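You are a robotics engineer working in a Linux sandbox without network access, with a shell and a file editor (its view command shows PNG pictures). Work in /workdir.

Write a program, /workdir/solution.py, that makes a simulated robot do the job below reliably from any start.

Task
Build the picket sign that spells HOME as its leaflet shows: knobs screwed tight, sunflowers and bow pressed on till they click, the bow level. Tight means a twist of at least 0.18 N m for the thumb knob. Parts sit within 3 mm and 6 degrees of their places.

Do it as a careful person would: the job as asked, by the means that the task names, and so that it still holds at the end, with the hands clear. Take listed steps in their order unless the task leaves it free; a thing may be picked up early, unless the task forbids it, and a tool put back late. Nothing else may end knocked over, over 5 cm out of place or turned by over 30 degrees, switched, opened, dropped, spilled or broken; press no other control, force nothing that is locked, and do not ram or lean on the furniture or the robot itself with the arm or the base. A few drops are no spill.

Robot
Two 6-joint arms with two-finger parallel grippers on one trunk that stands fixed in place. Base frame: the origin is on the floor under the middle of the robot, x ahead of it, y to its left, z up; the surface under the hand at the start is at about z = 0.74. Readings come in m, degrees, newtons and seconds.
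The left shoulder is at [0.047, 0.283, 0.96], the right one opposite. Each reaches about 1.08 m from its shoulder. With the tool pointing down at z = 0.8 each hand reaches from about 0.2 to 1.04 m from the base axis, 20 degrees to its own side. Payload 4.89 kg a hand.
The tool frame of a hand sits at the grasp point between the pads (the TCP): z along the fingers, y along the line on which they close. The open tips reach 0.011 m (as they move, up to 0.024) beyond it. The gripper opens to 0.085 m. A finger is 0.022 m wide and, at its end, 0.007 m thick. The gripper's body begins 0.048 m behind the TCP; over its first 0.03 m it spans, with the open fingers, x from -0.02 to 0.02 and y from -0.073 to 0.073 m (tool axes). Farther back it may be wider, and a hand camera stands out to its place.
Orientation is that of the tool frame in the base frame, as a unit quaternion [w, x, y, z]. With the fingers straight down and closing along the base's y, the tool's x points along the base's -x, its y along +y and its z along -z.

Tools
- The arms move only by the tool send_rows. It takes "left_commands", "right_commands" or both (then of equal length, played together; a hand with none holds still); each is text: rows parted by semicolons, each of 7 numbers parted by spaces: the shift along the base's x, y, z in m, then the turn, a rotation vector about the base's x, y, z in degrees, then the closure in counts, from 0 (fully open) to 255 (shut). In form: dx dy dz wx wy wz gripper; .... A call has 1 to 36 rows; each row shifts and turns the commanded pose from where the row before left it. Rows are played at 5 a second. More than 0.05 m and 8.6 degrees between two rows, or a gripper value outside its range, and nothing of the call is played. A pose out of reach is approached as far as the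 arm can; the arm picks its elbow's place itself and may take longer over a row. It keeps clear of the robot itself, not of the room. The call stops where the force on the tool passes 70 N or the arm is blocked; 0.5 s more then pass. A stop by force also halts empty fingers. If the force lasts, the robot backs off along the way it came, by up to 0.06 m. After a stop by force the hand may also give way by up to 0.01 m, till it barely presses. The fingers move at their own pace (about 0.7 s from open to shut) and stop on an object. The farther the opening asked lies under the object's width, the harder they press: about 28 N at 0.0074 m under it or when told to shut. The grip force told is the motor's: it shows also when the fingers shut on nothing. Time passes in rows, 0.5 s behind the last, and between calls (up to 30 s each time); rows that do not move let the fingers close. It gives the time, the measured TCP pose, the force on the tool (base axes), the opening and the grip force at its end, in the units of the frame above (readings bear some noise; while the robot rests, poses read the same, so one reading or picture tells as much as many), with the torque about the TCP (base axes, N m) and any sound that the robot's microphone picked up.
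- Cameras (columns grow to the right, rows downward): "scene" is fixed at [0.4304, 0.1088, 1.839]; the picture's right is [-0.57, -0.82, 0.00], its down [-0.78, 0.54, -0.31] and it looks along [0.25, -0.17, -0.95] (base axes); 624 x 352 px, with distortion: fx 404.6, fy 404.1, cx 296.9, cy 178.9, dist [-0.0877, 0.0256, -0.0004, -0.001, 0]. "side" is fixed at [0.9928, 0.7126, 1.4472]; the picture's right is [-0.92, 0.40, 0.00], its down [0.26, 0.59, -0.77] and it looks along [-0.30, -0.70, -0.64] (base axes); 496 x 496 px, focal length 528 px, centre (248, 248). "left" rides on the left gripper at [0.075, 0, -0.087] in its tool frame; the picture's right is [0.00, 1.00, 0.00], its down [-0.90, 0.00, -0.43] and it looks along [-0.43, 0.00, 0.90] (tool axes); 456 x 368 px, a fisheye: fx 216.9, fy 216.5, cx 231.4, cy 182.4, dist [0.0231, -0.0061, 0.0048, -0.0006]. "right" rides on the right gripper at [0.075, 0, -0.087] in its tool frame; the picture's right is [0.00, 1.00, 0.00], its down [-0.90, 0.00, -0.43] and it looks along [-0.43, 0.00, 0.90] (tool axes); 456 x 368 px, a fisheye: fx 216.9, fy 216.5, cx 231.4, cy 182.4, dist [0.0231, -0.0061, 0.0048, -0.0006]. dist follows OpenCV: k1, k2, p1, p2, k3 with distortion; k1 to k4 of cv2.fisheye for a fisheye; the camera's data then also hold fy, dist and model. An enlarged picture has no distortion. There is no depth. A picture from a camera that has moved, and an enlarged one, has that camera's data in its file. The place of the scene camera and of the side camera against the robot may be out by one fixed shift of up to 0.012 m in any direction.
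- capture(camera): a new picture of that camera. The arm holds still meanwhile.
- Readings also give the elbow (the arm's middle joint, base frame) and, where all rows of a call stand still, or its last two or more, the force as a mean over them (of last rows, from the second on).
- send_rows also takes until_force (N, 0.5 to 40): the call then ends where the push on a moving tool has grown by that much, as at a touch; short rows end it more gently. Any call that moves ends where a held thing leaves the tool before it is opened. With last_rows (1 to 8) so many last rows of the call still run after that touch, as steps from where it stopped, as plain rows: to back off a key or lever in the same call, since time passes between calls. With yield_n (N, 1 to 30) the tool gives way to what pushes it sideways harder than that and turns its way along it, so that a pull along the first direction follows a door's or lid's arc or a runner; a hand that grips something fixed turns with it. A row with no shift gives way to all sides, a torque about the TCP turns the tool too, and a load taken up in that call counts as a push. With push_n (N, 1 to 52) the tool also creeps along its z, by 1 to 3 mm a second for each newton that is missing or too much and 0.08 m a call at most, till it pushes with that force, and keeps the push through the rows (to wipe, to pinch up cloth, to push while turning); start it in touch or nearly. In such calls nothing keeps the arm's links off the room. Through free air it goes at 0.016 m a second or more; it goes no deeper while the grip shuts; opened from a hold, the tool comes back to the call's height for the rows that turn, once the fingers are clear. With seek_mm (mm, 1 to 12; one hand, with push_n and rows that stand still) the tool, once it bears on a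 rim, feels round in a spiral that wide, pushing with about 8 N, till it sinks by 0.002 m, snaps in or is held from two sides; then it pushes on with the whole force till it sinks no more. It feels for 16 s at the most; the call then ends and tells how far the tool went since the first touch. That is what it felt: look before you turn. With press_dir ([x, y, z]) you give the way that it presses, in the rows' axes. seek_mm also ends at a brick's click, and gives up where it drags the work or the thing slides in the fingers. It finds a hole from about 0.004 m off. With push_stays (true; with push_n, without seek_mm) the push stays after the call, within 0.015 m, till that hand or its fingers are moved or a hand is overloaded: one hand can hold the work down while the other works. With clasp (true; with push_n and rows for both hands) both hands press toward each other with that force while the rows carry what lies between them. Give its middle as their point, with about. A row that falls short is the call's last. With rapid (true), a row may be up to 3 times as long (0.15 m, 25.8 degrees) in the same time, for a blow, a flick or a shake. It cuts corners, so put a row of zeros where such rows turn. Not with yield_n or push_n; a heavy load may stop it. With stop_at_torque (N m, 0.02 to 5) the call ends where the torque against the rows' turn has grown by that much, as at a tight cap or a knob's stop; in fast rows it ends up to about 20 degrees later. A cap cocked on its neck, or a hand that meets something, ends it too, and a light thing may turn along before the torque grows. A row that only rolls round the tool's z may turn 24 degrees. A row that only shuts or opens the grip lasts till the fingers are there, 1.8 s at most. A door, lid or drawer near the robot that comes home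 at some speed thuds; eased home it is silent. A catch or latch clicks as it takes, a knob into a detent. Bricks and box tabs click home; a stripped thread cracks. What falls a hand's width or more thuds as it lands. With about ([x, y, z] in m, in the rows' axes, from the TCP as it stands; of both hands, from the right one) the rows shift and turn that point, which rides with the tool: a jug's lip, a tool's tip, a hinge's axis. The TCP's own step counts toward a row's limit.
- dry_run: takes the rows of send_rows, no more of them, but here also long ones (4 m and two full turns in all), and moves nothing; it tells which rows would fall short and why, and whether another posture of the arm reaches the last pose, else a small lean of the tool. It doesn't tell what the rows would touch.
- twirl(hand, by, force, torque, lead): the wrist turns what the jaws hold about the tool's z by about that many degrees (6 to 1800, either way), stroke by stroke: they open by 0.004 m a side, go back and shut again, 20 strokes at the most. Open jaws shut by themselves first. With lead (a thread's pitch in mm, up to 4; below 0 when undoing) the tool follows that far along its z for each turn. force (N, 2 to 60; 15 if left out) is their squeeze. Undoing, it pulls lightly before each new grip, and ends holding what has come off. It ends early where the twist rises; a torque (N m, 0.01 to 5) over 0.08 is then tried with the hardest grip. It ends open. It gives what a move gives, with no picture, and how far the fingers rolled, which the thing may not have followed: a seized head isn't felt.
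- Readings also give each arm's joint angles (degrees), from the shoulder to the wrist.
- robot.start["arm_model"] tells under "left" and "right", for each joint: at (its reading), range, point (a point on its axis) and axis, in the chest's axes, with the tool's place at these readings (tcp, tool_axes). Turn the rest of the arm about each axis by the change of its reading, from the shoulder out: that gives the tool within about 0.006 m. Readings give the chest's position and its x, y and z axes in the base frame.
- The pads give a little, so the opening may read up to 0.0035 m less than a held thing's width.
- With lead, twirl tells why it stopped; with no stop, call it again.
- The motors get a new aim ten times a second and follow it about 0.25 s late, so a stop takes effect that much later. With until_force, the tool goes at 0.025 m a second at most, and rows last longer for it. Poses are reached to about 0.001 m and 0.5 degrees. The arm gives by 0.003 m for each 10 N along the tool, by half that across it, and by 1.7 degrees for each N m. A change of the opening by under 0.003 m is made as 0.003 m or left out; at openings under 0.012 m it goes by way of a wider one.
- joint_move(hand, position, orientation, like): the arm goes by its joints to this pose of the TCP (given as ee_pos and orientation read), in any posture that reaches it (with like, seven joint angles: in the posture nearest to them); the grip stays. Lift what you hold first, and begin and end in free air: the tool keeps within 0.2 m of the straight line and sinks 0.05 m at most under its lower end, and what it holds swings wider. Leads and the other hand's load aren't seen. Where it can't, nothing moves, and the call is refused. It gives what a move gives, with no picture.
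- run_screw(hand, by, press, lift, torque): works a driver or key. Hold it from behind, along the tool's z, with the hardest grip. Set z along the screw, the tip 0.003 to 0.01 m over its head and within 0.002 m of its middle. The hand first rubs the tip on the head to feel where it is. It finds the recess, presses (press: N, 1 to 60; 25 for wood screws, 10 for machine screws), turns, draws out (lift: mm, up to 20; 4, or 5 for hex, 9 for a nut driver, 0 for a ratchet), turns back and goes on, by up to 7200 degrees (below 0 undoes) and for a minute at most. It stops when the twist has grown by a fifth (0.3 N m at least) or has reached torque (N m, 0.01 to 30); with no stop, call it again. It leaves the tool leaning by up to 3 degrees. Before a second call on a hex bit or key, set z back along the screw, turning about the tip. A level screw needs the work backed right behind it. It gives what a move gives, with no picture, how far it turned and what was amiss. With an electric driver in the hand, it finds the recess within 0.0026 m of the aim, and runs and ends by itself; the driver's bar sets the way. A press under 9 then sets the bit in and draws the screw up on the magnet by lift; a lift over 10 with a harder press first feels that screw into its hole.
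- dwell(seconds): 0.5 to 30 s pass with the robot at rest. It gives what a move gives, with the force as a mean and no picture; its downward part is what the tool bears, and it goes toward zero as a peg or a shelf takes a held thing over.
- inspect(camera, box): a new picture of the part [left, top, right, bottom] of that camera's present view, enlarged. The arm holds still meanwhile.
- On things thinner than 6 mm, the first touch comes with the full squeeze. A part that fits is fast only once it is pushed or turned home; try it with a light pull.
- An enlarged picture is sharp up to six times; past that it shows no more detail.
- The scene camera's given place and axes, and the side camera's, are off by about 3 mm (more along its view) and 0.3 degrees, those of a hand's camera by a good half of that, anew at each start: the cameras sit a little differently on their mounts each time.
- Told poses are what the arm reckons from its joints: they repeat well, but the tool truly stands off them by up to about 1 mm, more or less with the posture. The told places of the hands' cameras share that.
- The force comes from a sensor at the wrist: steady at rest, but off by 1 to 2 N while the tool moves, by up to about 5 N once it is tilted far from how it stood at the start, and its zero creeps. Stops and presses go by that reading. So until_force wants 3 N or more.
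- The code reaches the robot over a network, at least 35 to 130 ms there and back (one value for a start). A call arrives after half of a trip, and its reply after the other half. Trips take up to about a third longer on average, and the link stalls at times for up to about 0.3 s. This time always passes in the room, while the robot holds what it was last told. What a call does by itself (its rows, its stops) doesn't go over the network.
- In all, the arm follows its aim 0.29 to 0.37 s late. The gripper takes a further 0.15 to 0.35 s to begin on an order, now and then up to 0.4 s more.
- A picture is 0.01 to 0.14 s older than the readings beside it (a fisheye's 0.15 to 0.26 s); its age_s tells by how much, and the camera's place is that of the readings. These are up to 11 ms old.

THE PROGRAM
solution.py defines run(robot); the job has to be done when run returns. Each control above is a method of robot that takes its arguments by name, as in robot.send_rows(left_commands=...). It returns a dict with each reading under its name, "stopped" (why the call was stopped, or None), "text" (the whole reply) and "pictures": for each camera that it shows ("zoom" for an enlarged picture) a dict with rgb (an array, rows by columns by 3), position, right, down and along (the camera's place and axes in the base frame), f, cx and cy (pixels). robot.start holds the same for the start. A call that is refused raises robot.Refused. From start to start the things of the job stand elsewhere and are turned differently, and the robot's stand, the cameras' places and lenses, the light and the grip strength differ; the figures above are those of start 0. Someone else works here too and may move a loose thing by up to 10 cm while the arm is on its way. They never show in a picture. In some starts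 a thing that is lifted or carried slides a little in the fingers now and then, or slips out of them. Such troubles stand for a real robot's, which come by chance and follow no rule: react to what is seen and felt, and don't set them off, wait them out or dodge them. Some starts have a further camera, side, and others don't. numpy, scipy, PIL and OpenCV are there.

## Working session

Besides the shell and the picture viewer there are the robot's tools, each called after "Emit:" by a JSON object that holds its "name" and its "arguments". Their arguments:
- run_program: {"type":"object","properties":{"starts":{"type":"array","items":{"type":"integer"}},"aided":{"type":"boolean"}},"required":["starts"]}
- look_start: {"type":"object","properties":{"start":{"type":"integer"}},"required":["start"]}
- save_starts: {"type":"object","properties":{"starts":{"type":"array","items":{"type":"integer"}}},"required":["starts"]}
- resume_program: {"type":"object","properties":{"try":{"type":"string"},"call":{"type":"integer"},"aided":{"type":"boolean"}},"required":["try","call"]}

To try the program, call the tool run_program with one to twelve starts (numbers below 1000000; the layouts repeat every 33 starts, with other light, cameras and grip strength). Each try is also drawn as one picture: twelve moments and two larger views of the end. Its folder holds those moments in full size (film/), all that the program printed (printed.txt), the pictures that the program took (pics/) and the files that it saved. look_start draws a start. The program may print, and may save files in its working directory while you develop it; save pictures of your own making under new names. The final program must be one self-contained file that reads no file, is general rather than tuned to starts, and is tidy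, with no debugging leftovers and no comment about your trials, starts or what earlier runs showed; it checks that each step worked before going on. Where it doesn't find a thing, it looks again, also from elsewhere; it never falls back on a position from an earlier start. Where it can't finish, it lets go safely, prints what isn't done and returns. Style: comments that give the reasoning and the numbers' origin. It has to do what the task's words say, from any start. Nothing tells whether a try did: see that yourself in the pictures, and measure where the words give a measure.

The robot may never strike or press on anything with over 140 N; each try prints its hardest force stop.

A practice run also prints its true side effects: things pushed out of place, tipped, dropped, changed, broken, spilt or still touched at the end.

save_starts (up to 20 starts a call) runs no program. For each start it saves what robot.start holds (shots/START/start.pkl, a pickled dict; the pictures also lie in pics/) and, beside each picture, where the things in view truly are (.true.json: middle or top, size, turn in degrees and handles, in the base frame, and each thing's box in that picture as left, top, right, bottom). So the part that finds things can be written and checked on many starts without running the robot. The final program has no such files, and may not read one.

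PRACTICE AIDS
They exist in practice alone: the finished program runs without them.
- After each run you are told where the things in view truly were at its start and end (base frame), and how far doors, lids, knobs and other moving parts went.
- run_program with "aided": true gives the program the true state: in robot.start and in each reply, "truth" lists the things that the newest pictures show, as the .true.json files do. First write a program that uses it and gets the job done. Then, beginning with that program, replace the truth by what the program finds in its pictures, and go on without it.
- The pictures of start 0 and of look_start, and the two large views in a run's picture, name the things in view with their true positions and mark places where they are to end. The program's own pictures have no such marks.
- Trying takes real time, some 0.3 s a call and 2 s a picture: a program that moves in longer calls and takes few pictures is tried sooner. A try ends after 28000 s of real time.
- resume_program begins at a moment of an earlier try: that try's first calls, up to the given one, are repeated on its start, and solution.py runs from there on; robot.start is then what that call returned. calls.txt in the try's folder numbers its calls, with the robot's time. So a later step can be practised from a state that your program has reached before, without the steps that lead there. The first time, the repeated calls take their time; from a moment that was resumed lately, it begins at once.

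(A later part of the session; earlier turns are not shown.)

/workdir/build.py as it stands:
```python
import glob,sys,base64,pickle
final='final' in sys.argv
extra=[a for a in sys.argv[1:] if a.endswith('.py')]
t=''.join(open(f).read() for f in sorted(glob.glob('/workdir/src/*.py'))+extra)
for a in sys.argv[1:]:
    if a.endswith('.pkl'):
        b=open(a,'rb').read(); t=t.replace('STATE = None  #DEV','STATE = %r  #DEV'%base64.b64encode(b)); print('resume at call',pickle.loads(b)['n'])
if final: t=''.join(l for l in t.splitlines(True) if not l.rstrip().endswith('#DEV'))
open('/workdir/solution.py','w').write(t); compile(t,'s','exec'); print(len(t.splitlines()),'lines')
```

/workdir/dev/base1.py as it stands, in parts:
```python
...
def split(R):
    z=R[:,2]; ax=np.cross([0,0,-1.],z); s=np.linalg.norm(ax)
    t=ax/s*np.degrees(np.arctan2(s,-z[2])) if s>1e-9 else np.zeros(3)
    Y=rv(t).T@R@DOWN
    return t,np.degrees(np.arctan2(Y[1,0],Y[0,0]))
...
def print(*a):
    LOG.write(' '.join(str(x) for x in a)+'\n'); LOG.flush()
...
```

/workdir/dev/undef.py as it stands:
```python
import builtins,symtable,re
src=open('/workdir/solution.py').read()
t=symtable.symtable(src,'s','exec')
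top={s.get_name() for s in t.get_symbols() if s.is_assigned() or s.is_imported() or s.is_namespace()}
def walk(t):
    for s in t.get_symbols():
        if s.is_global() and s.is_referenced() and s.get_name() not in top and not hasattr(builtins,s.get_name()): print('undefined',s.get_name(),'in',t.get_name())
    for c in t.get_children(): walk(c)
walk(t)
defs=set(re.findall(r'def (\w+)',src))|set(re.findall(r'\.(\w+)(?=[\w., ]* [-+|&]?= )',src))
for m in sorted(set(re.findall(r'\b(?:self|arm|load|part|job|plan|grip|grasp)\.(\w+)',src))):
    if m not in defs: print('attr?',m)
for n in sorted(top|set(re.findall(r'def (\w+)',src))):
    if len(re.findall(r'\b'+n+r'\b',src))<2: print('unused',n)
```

Emit:
{"name": "resume_program", "arguments": {"try": "052_start26", "call": 474}}

```text
start 26: the program ran to its end; ended at 511 s after 0 calls; force stops 1, the hardest at 70 N; side effects: sign picket3 is still touched; picture: runs/057_start26/film.png
truly, at the start (base frame, m): sign back middle [0.7, 0.035, 0.769], turned -90.0 degrees; white picket middle [0.647, 0.42, 0.765], turned -90.0 degrees; green picket middle [0.67, 0.335, 0.763], turned 97.0 degrees; white picket middle [0.647, -0.265, 0.765], turned -90.0 degrees; green picket middle [0.702, -0.396, 0.76], turned -66.0 degrees; cross rail middle [0.547, 0.035, 0.761], turned -90.0 degrees; cross rail middle [0.85, 0.035, 0.761], turned -90.0 degrees; letter h plaque middle [0.832, 0.348, 0.757], turned -91.0 degrees; wreath plaque middle [0.82, 0.42, 0.765], turned -90.0 degrees; letter m plaque middle [0.941, -0.277, 0.748], turned 114.0 degrees; letter e plaque middle [0.851, -0.16, 0.757], turned -62.0 degrees; thumb knob middle [0.571, 0.235, 0.758], turned 34.0 degrees; sunflower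 button middle [0.701, 0.232, 0.759], turned 82.0 degrees; thumb knob middle [0.625, 0.245, 0.758], turned -90.0 degrees; sunflower button middle [0.755, 0.245, 0.759], turned -90.0 degrees; thumb knob middle [0.548, -0.143, 0.758], turned 11.0 degrees
truly, at the end (base frame, m): sign back middle [0.7, 0.035, 0.769], turned -90.0 degrees; white picket middle [0.699, 0.133, 0.771], turned -90.0 degrees; green picket middle [0.699, 0.068, 0.771], turned -90.0 degrees; white picket middle [0.698, 0.003, 0.771], turned -90.0 degrees; green picket middle [0.664, -0.212, 0.766], turned -94.0 degrees; cross rail middle [0.547, 0.035, 0.761], turned -90.0 degrees; cross rail middle [0.85, 0.035, 0.761], turned -90.0 degrees; letter h plaque middle [0.832, 0.348, 0.757], turned -91.0 degrees; wreath plaque middle [0.82, 0.42, 0.765], turned -90.0 degrees; letter m plaque middle [0.941, -0.277, 0.748], turned 114.0 degrees; letter e plaque middle [0.851, -0.16, 0.757], turned -62.0 degrees; thumb knob middle [0.571, 0.235, 0.758], turned 34.0 degrees; sunflower button middle [0.701, 0.232, 0.759], turned 82.0 degrees; thumb knob middle [0.625, 0.245, 0.758], turned -90.0 degrees; sunflower button middle [0.755, 0.245, 0.759], turned -90.0 degrees; thumb knob middle [0.548, -0.143, 0.758], turned 11.0 degrees
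time_s: 510.9
left_ee_pos: [0.4205, 0.5191, 1.0204]
left_orientation: [0.001, -0.001, 1.0, -0.002]
left_ft_force: [0.3, 0.5, -0.4]
left_ft_torque: [-0.08, 0.01, 0.0]
left_width: 0.0847
left_grasp_force: 0.0
left_joint angles: [-36.5, -17.7, 0.0, 122.8, 105.1, 89.8, -36.4]
left_elbow: [-0.04, 0.337, 1.3649]
right_ee_pos: [0.665, -0.2263, 0.7932]
right_orientation: [-0.003, -0.002, 1.0, -0.003]
right_ft_force: [0.1, 0.1, 0.8]
right_ft_torque: [-0.09, 0.04, 0.01]
right_width: 0.0
right_grasp_force: 25.3
right_joint angles: [5.7, 34.7, 0.0, 99.5, 133.8, 90.3, 5.5]
right_elbow: [0.3001, -0.3893, 1.3091]
right joints allow a turn about the tool's z of: [170.0, -180.0]
chest position: [-0.0, 0.0001, 0.96]
chest axes: [[1.0, 0.0, 0.0], [0.0, 1.0, 0.0], [0.0, 0.0, 1.0]]
stops so far: 1, the hardest at 70 N
```

Emit:
{"name": "resume_program", "arguments": {"try": "052_start26", "call": 458}}

```text
start 26: the program ran to its end; ended at 484 s after 0 calls; force stops 1, the hardest at 70 N; side effects: none; picture: runs/058_start26/film.png
truly, at the start (base frame, m): sign back middle [0.7, 0.035, 0.769], turned -90.0 degrees; white picket middle [0.647, 0.42, 0.765], turned -90.0 degrees; green picket middle [0.67, 0.335, 0.763], turned 97.0 degrees; white picket middle [0.647, -0.265, 0.765], turned -90.0 degrees; green picket middle [0.702, -0.396, 0.76], turned -66.0 degrees; cross rail middle [0.547, 0.035, 0.761], turned -90.0 degrees; cross rail middle [0.85, 0.035, 0.761], turned -90.0 degrees; letter h plaque middle [0.832, 0.348, 0.757], turned -91.0 degrees; wreath plaque middle [0.82, 0.42, 0.765], turned -90.0 degrees; letter m plaque middle [0.941, -0.277, 0.748], turned 114.0 degrees; letter e plaque middle [0.851, -0.16, 0.757], turned -62.0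 degrees; thumb knob middle [0.571, 0.235, 0.758], turned 34.0 degrees; sunflower button middle [0.701, 0.232, 0.759], turned 82.0 degrees; thumb knob middle [0.625, 0.245, 0.758], turned -90.0 degrees; sunflower button middle [0.755, 0.245, 0.759], turned -90.0 degrees; thumb knob middle [0.548, -0.143, 0.758], turned 11.0 degrees
truly, at the end (base frame, m): sign back middle [0.7, 0.035, 0.769], turned -90.0 degrees; white picket middle [0.699, 0.133, 0.771], turned -90.0 degrees; green picket middle [0.699, 0.068, 0.771], turned -90.0 degrees; white picket middle [0.698, 0.003, 0.771], turned -90.0 degrees; green picket middle [0.665, -0.208, 0.767], turned -97.0 degrees; cross rail middle [0.547, 0.035, 0.761], turned -90.0 degrees; cross rail middle [0.85, 0.035, 0.761], turned -90.0 degrees; letter h plaque middle [0.832, 0.348, 0.757], turned -91.0 degrees; wreath plaque middle [0.82, 0.42, 0.765], turned -90.0 degrees; letter m plaque middle [0.941, -0.277, 0.748], turned 114.0 degrees; letter e plaque middle [0.851, -0.16, 0.757], turned -62.0 degrees; thumb knob middle [0.571, 0.235, 0.758], turned 34.0 degrees; sunflower button middle [0.701, 0.232, 0.759], turned 82.0 degrees; thumb knob middle [0.625, 0.245, 0.758], turned -90.0 degrees; sunflower button middle [0.755, 0.245, 0.759], turned -90.0 degrees; thumb knob middle [0.548, -0.143, 0.758], turned 11.0 degrees
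time_s: 483.6
left_ee_pos: [0.4206, 0.5189, 1.0204]
left_orientation: [0.001, -0.001, 1.0, -0.002]
left_ft_force: [0.3, 0.7, -0.3]
left_ft_torque: [-0.1, 0.04, -0.01]
left_width: 0.0847
left_grasp_force: 0.0
left_joint angles: [-36.5, -17.7, 0.0, 122.8, 105.0, 89.8, -36.4]
left_elbow: [-0.04, 0.337, 1.3649]
right_ee_pos: [0.6718, -0.2156, 0.7844]
right_orientation: [0.011, 0.057, 0.974, 0.22]
right_ft_force: [0.8, 0.8, 0.3]
right_ft_torque: [-0.13, 0.1, 0.09]
right_width: 0.0683
right_grasp_force: 0.1
right_joint angles: [-3.2, 35.6, 0.0, 105.4, 142.5, 64.6, 3.9]
right_elbow: [0.3081, -0.4273, 1.3051]
right joints allow a turn about the tool's z of: [170.0, -180.0]
chest position: [-0.0, 0.0001, 0.96]
chest axes: [[1.0, 0.0, 0.0], [0.0, 1.0, 0.0], [0.0, 0.0, 1.0]]
stops so far: 1, the hardest at 70 N
```

Emit:
{"name": "resume_program", "arguments": {"try": "052_start26", "call": 359}}

```text
start 26: the program ran to its end; ended at 435 s after 0 calls; force stops 1, the hardest at 70 N; side effects: none; picture: runs/059_start26/film.png
truly, at the start (base frame, m): sign back middle [0.7, 0.035, 0.769], turned -90.0 degrees; white picket middle [0.647, 0.42, 0.765], turned -90.0 degrees; green picket middle [0.67, 0.335, 0.763], turned 97.0 degrees; white picket middle [0.647, -0.265, 0.765], turned -90.0 degrees; green picket middle [0.702, -0.396, 0.76], turned -66.0 degrees; cross rail middle [0.547, 0.035, 0.761], turned -90.0 degrees; cross rail middle [0.85, 0.035, 0.761], turned -90.0 degrees; letter h plaque middle [0.832, 0.348, 0.757], turned -91.0 degrees; wreath plaque middle [0.82, 0.42, 0.765], turned -90.0 degrees; letter m plaque middle [0.941, -0.277, 0.748], turned 114.0 degrees; letter e plaque middle [0.851, -0.16, 0.757], turned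 -62.0 degrees; thumb knob middle [0.571, 0.235, 0.758], turned 34.0 degrees; sunflower button middle [0.701, 0.232, 0.759], turned 82.0 degrees; thumb knob middle [0.625, 0.245, 0.758], turned -90.0 degrees; sunflower button middle [0.755, 0.245, 0.759], turned -90.0 degrees; thumb knob middle [0.548, -0.143, 0.758], turned 11.0 degrees
truly, at the end (base frame, m): sign back middle [0.7, 0.035, 0.769], turned -90.0 degrees; white picket middle [0.699, 0.133, 0.771], turned -90.0 degrees; green picket middle [0.699, 0.068, 0.771], turned -90.0 degrees; white picket middle [0.698, 0.003, 0.771], turned -90.0 degrees; green picket middle [0.665, -0.208, 0.767], turned -97.0 degrees; cross rail middle [0.547, 0.035, 0.761], turned -90.0 degrees; cross rail middle [0.85, 0.035, 0.761], turned -90.0 degrees; letter h plaque middle [0.832, 0.348, 0.757], turned -91.0 degrees; wreath plaque middle [0.82, 0.42, 0.765], turned -90.0 degrees; letter m plaque middle [0.941, -0.277, 0.748], turned 114.0 degrees; letter e plaque middle [0.851, -0.16, 0.757], turned -62.0 degrees; thumb knob middle [0.571, 0.235, 0.758], turned 34.0 degrees; sunflower button middle [0.701, 0.232, 0.759], turned 82.0 degrees; thumb knob middle [0.625, 0.245, 0.758], turned -90.0 degrees; sunflower button middle [0.755, 0.245, 0.759], turned -90.0 degrees; thumb knob middle [0.548, -0.143, 0.758], turned 11.0 degrees
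time_s: 435.3
left_ee_pos: [0.4206, 0.5189, 1.0204]
left_orientation: [0.001, -0.001, 1.0, -0.002]
left_ft_force: [0.2, 0.6, -0.2]
left_mean force: [0.29, 0.46, -0.3]
left_ft_torque: [-0.09, 0.0, 0.0]
left_width: 0.0847
left_grasp_force: 0.1
left_joint angles: [-36.5, -17.7, 0.0, 122.8, 105.0, 89.8, -36.4]
left_elbow: [-0.0402, 0.3371, 1.3648]
right_ee_pos: [0.6328, -0.2092, 0.7924]
right_orientation: [0.015, 0.059, 0.969, 0.241]
right_ft_force: [0.6, 0.2, 0.4]
right_mean force: [-0.13, 1.63, 7.65]
right_ft_torque: [-0.06, 0.08, 0.09]
right_width: 0.0347
right_grasp_force: 0.0
right_joint angles: [-3.7, 31.7, 0.0, 112.7, 146.1, 62.2, 3.8]
right_elbow: [0.2829, -0.4271, 1.3219]
right joints allow a turn about the tool's z of: [170.0, -170.0]
chest position: [-0.0, 0.0001, 0.96]
chest axes: [[1.0, 0.0, 0.0], [0.0, 1.0, 0.0], [0.0, 0.0, 1.0]]
stops so far: 1, the hardest at 70 N
stopped in
```

```bash
cd /workdir; cat > solution.py <<'E'
def run(robot):
    print(robot.start["right_ee_pos"], robot.start["right_orientation"], robot.start['right_width'])
    r = robot.send_rows(right_commands='0 0 0 0 0 0 135; 0 0 0 0 0 0 135', yield_n=12)
    print('\n'.join(l for l in r['text'].split('\n') if not l.startswith(('left', 'chest'))))
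E
```

```text
(no output)
```

Emit:
{"name": "resume_program", "arguments": {"try": "052_start26", "call": 358}}

```text
start 26: the program ran to its end; ended at 436 s after 1 calls; force stops 1, the hardest at 70 N; side effects: sign picket3 is still touched; picture: runs/060_start26/film.png
truly, at the start (base frame, m): sign back middle [0.7, 0.035, 0.769], turned -90.0 degrees; white picket middle [0.647, 0.42, 0.765], turned -90.0 degrees; green picket middle [0.67, 0.335, 0.763], turned 97.0 degrees; white picket middle [0.647, -0.265, 0.765], turned -90.0 degrees; green picket middle [0.702, -0.396, 0.76], turned -66.0 degrees; cross rail middle [0.547, 0.035, 0.761], turned -90.0 degrees; cross rail middle [0.85, 0.035, 0.761], turned -90.0 degrees; letter h plaque middle [0.832, 0.348, 0.757], turned -91.0 degrees; wreath plaque middle [0.82, 0.42, 0.765], turned -90.0 degrees; letter m plaque middle [0.941, -0.277, 0.748], turned 114.0 degrees; letter e plaque middle [0.851, -0.16, 0.757], turned -62.0 degrees; thumb knob middle [0.571, 0.235, 0.758], turned 34.0 degrees; sunflower button middle [0.701, 0.232, 0.759], turned 82.0 degrees; thumb knob middle [0.625, 0.245, 0.758], turned -90.0 degrees; sunflower button middle [0.755, 0.245, 0.759], turned -90.0 degrees; thumb knob middle [0.548, -0.143, 0.758], turned 11.0 degrees
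truly, at the end (base frame, m): sign back middle [0.7, 0.035, 0.769], turned -90.0 degrees; white picket middle [0.699, 0.133, 0.771], turned -90.0 degrees; green picket middle [0.699, 0.068, 0.771], turned -90.0 degrees; white picket middle [0.698, 0.003, 0.771], turned -90.0 degrees; green picket middle [0.665, -0.207, 0.768], turned -97.0 degrees; cross rail middle [0.547, 0.035, 0.761], turned -90.0 degrees; cross rail middle [0.85, 0.035, 0.761], turned -90.0 degrees; letter h plaque middle [0.832, 0.348, 0.757], turned -91.0 degrees; wreath plaque middle [0.82, 0.42, 0.765], turned -90.0 degrees; letter m plaque middle [0.941, -0.277, 0.748], turned 114.0 degrees; letter e plaque middle [0.851, -0.16, 0.757], turned -62.0 degrees; thumb knob middle [0.571, 0.235, 0.758], turned 34.0 degrees; sunflower button middle [0.701, 0.232, 0.759], turned 82.0 degrees; thumb knob middle [0.625, 0.245, 0.758], turned -90.0 degrees; sunflower button middle [0.755, 0.245, 0.759], turned -90.0 degrees; thumb knob middle [0.548, -0.143, 0.758], turned 11.0 degrees
[0.6324, -0.2095, 0.7856] [0.015, 0.055, 0.969, 0.241] 0.0683
time_s: 435.6
right_ee_pos: [0.6323, -0.2101, 0.79]
right_orientation: [0.016, 0.06, 0.969, 0.239]
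right_ft_force: [-0.3, 0.9, 3.1]
right_mean force: [-0.16, 0.95, 11.67]
right_ft_torque: [-0.19, 0.09, 0.08]
right_width: 0.0401
right_grasp_force: 0.0
right_joint angles: [-3.7, 31.9, 0.0, 112.8, 146.6, 62.4, 3.8]
right_elbow: [0.2841, -0.4278, 1.321]
right joints allow a turn about the tool's z of: [170.0, -170.0]
stops so far: 1, the hardest at 70 N
stopped in row 2 (right hand): the held thing left the tool; the commanded pose is now the measured one
```

```bash
cd /workdir; cat > solution.py <<'E'
def run(robot):
    print('\n'.join(l for l in robot.start['text'].split('\n') if not l.startswith(('left', 'chest'))))
E
```

```text
(no output)
```

Emit:
{"name": "resume_program", "arguments": {"try": "052_start26", "call": 261}}

```text
start 26: the program ran to its end; ended at 387 s after 0 calls; force stops 1, the hardest at 70 N; side effects: none; picture: runs/061_start26/film.png
truly, at the start (base frame, m): sign back middle [0.7, 0.035, 0.769], turned -90.0 degrees; white picket middle [0.647, 0.42, 0.765], turned -90.0 degrees; green picket middle [0.67, 0.335, 0.763], turned 97.0 degrees; white picket middle [0.647, -0.265, 0.765], turned -90.0 degrees; green picket middle [0.702, -0.396, 0.76], turned -66.0 degrees; cross rail middle [0.547, 0.035, 0.761], turned -90.0 degrees; cross rail middle [0.85, 0.035, 0.761], turned -90.0 degrees; letter h plaque middle [0.832, 0.348, 0.757], turned -91.0 degrees; wreath plaque middle [0.82, 0.42, 0.765], turned -90.0 degrees; letter m plaque middle [0.941, -0.277, 0.748], turned 114.0 degrees; letter e plaque middle [0.851, -0.16, 0.757], turned -62.0 degrees; thumb knob middle [0.571, 0.235, 0.758], turned 34.0 degrees; sunflower button middle [0.701, 0.232, 0.759], turned 82.0 degrees; thumb knob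 middle [0.625, 0.245, 0.758], turned -90.0 degrees; sunflower button middle [0.755, 0.245, 0.759], turned -90.0 degrees; thumb knob middle [0.548, -0.143, 0.758], turned 11.0 degrees
truly, at the end (base frame, m): sign back middle [0.7, 0.035, 0.769], turned -90.0 degrees; white picket middle [0.699, 0.133, 0.771], turned -90.0 degrees; green picket middle [0.699, 0.068, 0.771], turned -90.0 degrees; white picket middle [0.698, 0.003, 0.771], turned -90.0 degrees; green picket middle [0.665, -0.206, 0.768], turned -96.0 degrees; cross rail middle [0.547, 0.035, 0.761], turned -90.0 degrees; cross rail middle [0.85, 0.035, 0.761], turned -90.0 degrees; letter h plaque middle [0.832, 0.348, 0.757], turned -91.0 degrees; wreath plaque middle [0.82, 0.42, 0.765], turned -90.0 degrees; letter m plaque middle [0.941, -0.277, 0.748], turned 114.0 degrees; letter e plaque middle [0.851, -0.16, 0.757], turned -62.0 degrees; thumb knob middle [0.571, 0.235, 0.758], turned 34.0 degrees; sunflower button middle [0.701, 0.232, 0.759], turned 82.0 degrees; thumb knob middle [0.625, 0.245, 0.758], turned -90.0 degrees; sunflower button middle [0.755, 0.245, 0.759], turned -90.0 degrees; thumb knob middle [0.548, -0.143, 0.758], turned 11.0 degrees
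time_s: 386.8
right_ee_pos: [0.6521, -0.2139, 0.7908]
right_orientation: [0.014, 0.04, 0.967, 0.25]
right_ft_force: [0.4, 0.9, 1.1]
right_mean force: [-0.42, 0.22, 3.91]
right_ft_torque: [-0.12, -0.06, 0.06]
right_width: 0.0347
right_grasp_force: 0.0
right_joint angles: [-4.4, 33.6, 0.0, 109.3, 143.6, 61.0, 0.6]
right_elbow: [0.2949, -0.4311, 1.3139]
right joints allow a turn about the tool's z of: [170.0, -170.0]
stops so far: 1, the hardest at 70 N
stopped in row 1 (right hand): the force on the tool passed its limit at 70 N (the readings are from after the stop); the commanded pose is now the measured one
```

```bash
cd /workdir; cat > solution.py <<'E'
def run(robot):
    print(robot.start["right_ee_pos"], robot.start["right_orientation"], robot.start['right_width'])
    r = robot.send_rows(right_commands='0 0 0 0 0 0 135; 0 0 0 0 0 0 135', yield_n=12)
    print('\n'.join(l for l in r['text'].split('\n') if not l.startswith(('left', 'chest'))))
E
```

```text
(no output)
```

Emit:
{"name": "resume_program", "arguments": {"try": "052_start26", "call": 260}}

```text
start 26: the program ran to its end; ended at 387 s after 1 calls; force stops 1, the hardest at 70 N; side effects: sign picket3 is still touched; picture: runs/062_start26/film.png
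truly, at the start (base frame, m): sign back middle [0.7, 0.035, 0.769], turned -90.0 degrees; white picket middle [0.647, 0.42, 0.765], turned -90.0 degrees; green picket middle [0.67, 0.335, 0.763], turned 97.0 degrees; white picket middle [0.647, -0.265, 0.765], turned -90.0 degrees; green picket middle [0.702, -0.396, 0.76], turned -66.0 degrees; cross rail middle [0.547, 0.035, 0.761], turned -90.0 degrees; cross rail middle [0.85, 0.035, 0.761], turned -90.0 degrees; letter h plaque middle [0.832, 0.348, 0.757], turned -91.0 degrees; wreath plaque middle [0.82, 0.42, 0.765], turned -90.0 degrees; letter m plaque middle [0.941, -0.277, 0.748], turned 114.0 degrees; letter e plaque middle [0.851, -0.16, 0.757], turned -62.0 degrees; thumb knob middle [0.571, 0.235, 0.758], turned 34.0 degrees; sunflower button middle [0.701, 0.232, 0.759], turned 82.0 degrees; thumb knob middle [0.625, 0.245, 0.758], turned -90.0 degrees; sunflower button middle [0.755, 0.245, 0.759], turned -90.0 degrees; thumb knob middle [0.548, -0.143, 0.758], turned 11.0 degrees
truly, at the end (base frame, m): sign back middle [0.7, 0.035, 0.769], turned -90.0 degrees; white picket middle [0.699, 0.133, 0.771], turned -90.0 degrees; green picket middle [0.699, 0.068, 0.771], turned -90.0 degrees; white picket middle [0.698, 0.003, 0.771], turned -90.0 degrees; green picket middle [0.664, -0.209, 0.767], turned -94.0 degrees; cross rail middle [0.547, 0.035, 0.761], turned -90.0 degrees; cross rail middle [0.85, 0.035, 0.761], turned -90.0 degrees; letter h plaque middle [0.832, 0.348, 0.757], turned -91.0 degrees; wreath plaque middle [0.82, 0.42, 0.765], turned -90.0 degrees; letter m plaque middle [0.941, -0.277, 0.748], turned 114.0 degrees; letter e plaque middle [0.851, -0.16, 0.757],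 turned -62.0 degrees; thumb knob middle [0.571, 0.235, 0.758], turned 34.0 degrees; sunflower button middle [0.701, 0.232, 0.759], turned 82.0 degrees; thumb knob middle [0.625, 0.245, 0.758], turned -90.0 degrees; sunflower button middle [0.755, 0.245, 0.759], turned -90.0 degrees; thumb knob middle [0.548, -0.143, 0.758], turned 11.0 degrees
[0.6518, -0.2131, 0.7855] [0.014, 0.041, 0.967, 0.25] 0.0683
time_s: 386.8
right_ee_pos: [0.6524, -0.2142, 0.7913]
right_orientation: [0.013, 0.041, 0.968, 0.248]
right_ft_force: [-1.2, 0.4, 2.9]
right_ft_torque: [-0.18, 0.06, 0.08]
right_width: 0.0405
right_grasp_force: 0.0
right_joint angles: [-4.4, 33.5, 0.0, 109.1, 143.3, 61.2, 0.6]
right_elbow: [0.295, -0.431, 1.3139]
right joints allow a turn about the tool's z of: [170.0, -170.0]
stops so far: 1, the hardest at 70 N
stopped in row 1 (right hand): the force on the tool passed its limit at 70 N (the readings are from after the stop); the commanded pose is now the measured one
```

```bash
cd /workdir; python3 build.py final; awk 'length>100' solution.py; python3 dev/undef.py; python3 dev/unused.py; cp solution.py /tmp/final_v2.py; rm -rf /tmp/src_final_v2; cp -r src /tmp/src_final_v2; diff /tmp/final_v1.py /tmp/final_v2.py; python3 build.py
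```

```text
2525 lines
attr? CELL
attr? PLACES
attr? bearing
attr? out
attr? stretch
attr? twist
attrs never read set()
1097,1098c1097,1098
< # they close across the part's thickness, edge away from its middle); ends: offsets at which a part
< # that has fallen beside the sign stands out past the pickets.
---
> # they close across the part's thickness, edge away from its middle); ends: further offsets, for a
> # part whose middle lies too near the sign or the leaflet.
1138c1138,1140
<                  Faces(ALONG_X, 11.4, 6, 2.2, pitch=10, cost=0.2)], POST_TOP - POST_SHOULDER),
---
>                  Faces(ALONG_X, 11.4, 6, 2.2, pitch=10, cost=0.2),  # its knot
>                  Faces(ALONG_X, 14.8, 6, 2.2, (), cost=1, ends=(-18, 18))],  # one of its lobes
>                 POST_TOP - POST_SHOULDER),
2074c2076
<         arm, others = self.arm_for(part), self.others(part)
---
>         arm, others = self.arm_for(part), self.others(part) + self.room.leaflet
2076a2079,2080
>         bearing = arm.posture(frame(part.middle, DOWN)).bearing
>         half = self.back.middle + [0, 0.3 * arm.sense, 0]
2078c2082
<         def openness(step):  # among equally open ways, the one away from the table's edge
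---
>         def openness(step):  # among equally open ways, the one toward the arm's half of the board
2080c2084,2090
<                     - 0.1 * np.linalg.norm(part.middle + step - self.back.middle))
---
>                     - 0.1 * np.linalg.norm(part.middle + step - half))
> 
>         def on_top(lean, spin):  # a leaning hand reaches farther; its tips' lowest edge then bears
>             axes = rot_z(bearing) @ rot([0, -lean, 0]) @ rot_z(spin) @ DOWN
>             tips = outline(oblong(-11, 11, -7, 7), tip_reach(0) / MM) @ axes.T
>             edge = tips[tips[:, 2] < tips[:, 2].min() + MM].mean(0)
>             return frame(np.r_[part.middle[:2], top] - edge, axes)
2083,2084c2093,2095
<             return sum(self.crowding(end, 0, others) if self.may_go(arm, end) else np.inf
<                        for end in (tool, shifted(tool, step)))
---
>             return lean_cost(tool) + sum(
>                 self.crowding(end, 0, others) if self.may_go(arm, end) else np.inf
>                 for end in (tool, shifted(tool, step)))
2087,2088c2098,2099
<         tool = min((frame(np.r_[part.middle[:2], top + tip_reach(0)], rot_z(spin) @ DOWN)
<                     for spin in (0, 45, -45, 90)), key=cost)
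---
>         tool = min(itertools.starmap(on_top, itertools.product((0, 10, 20), range(-90, 91, 45))),
>                    key=cost)
2619 lines
```

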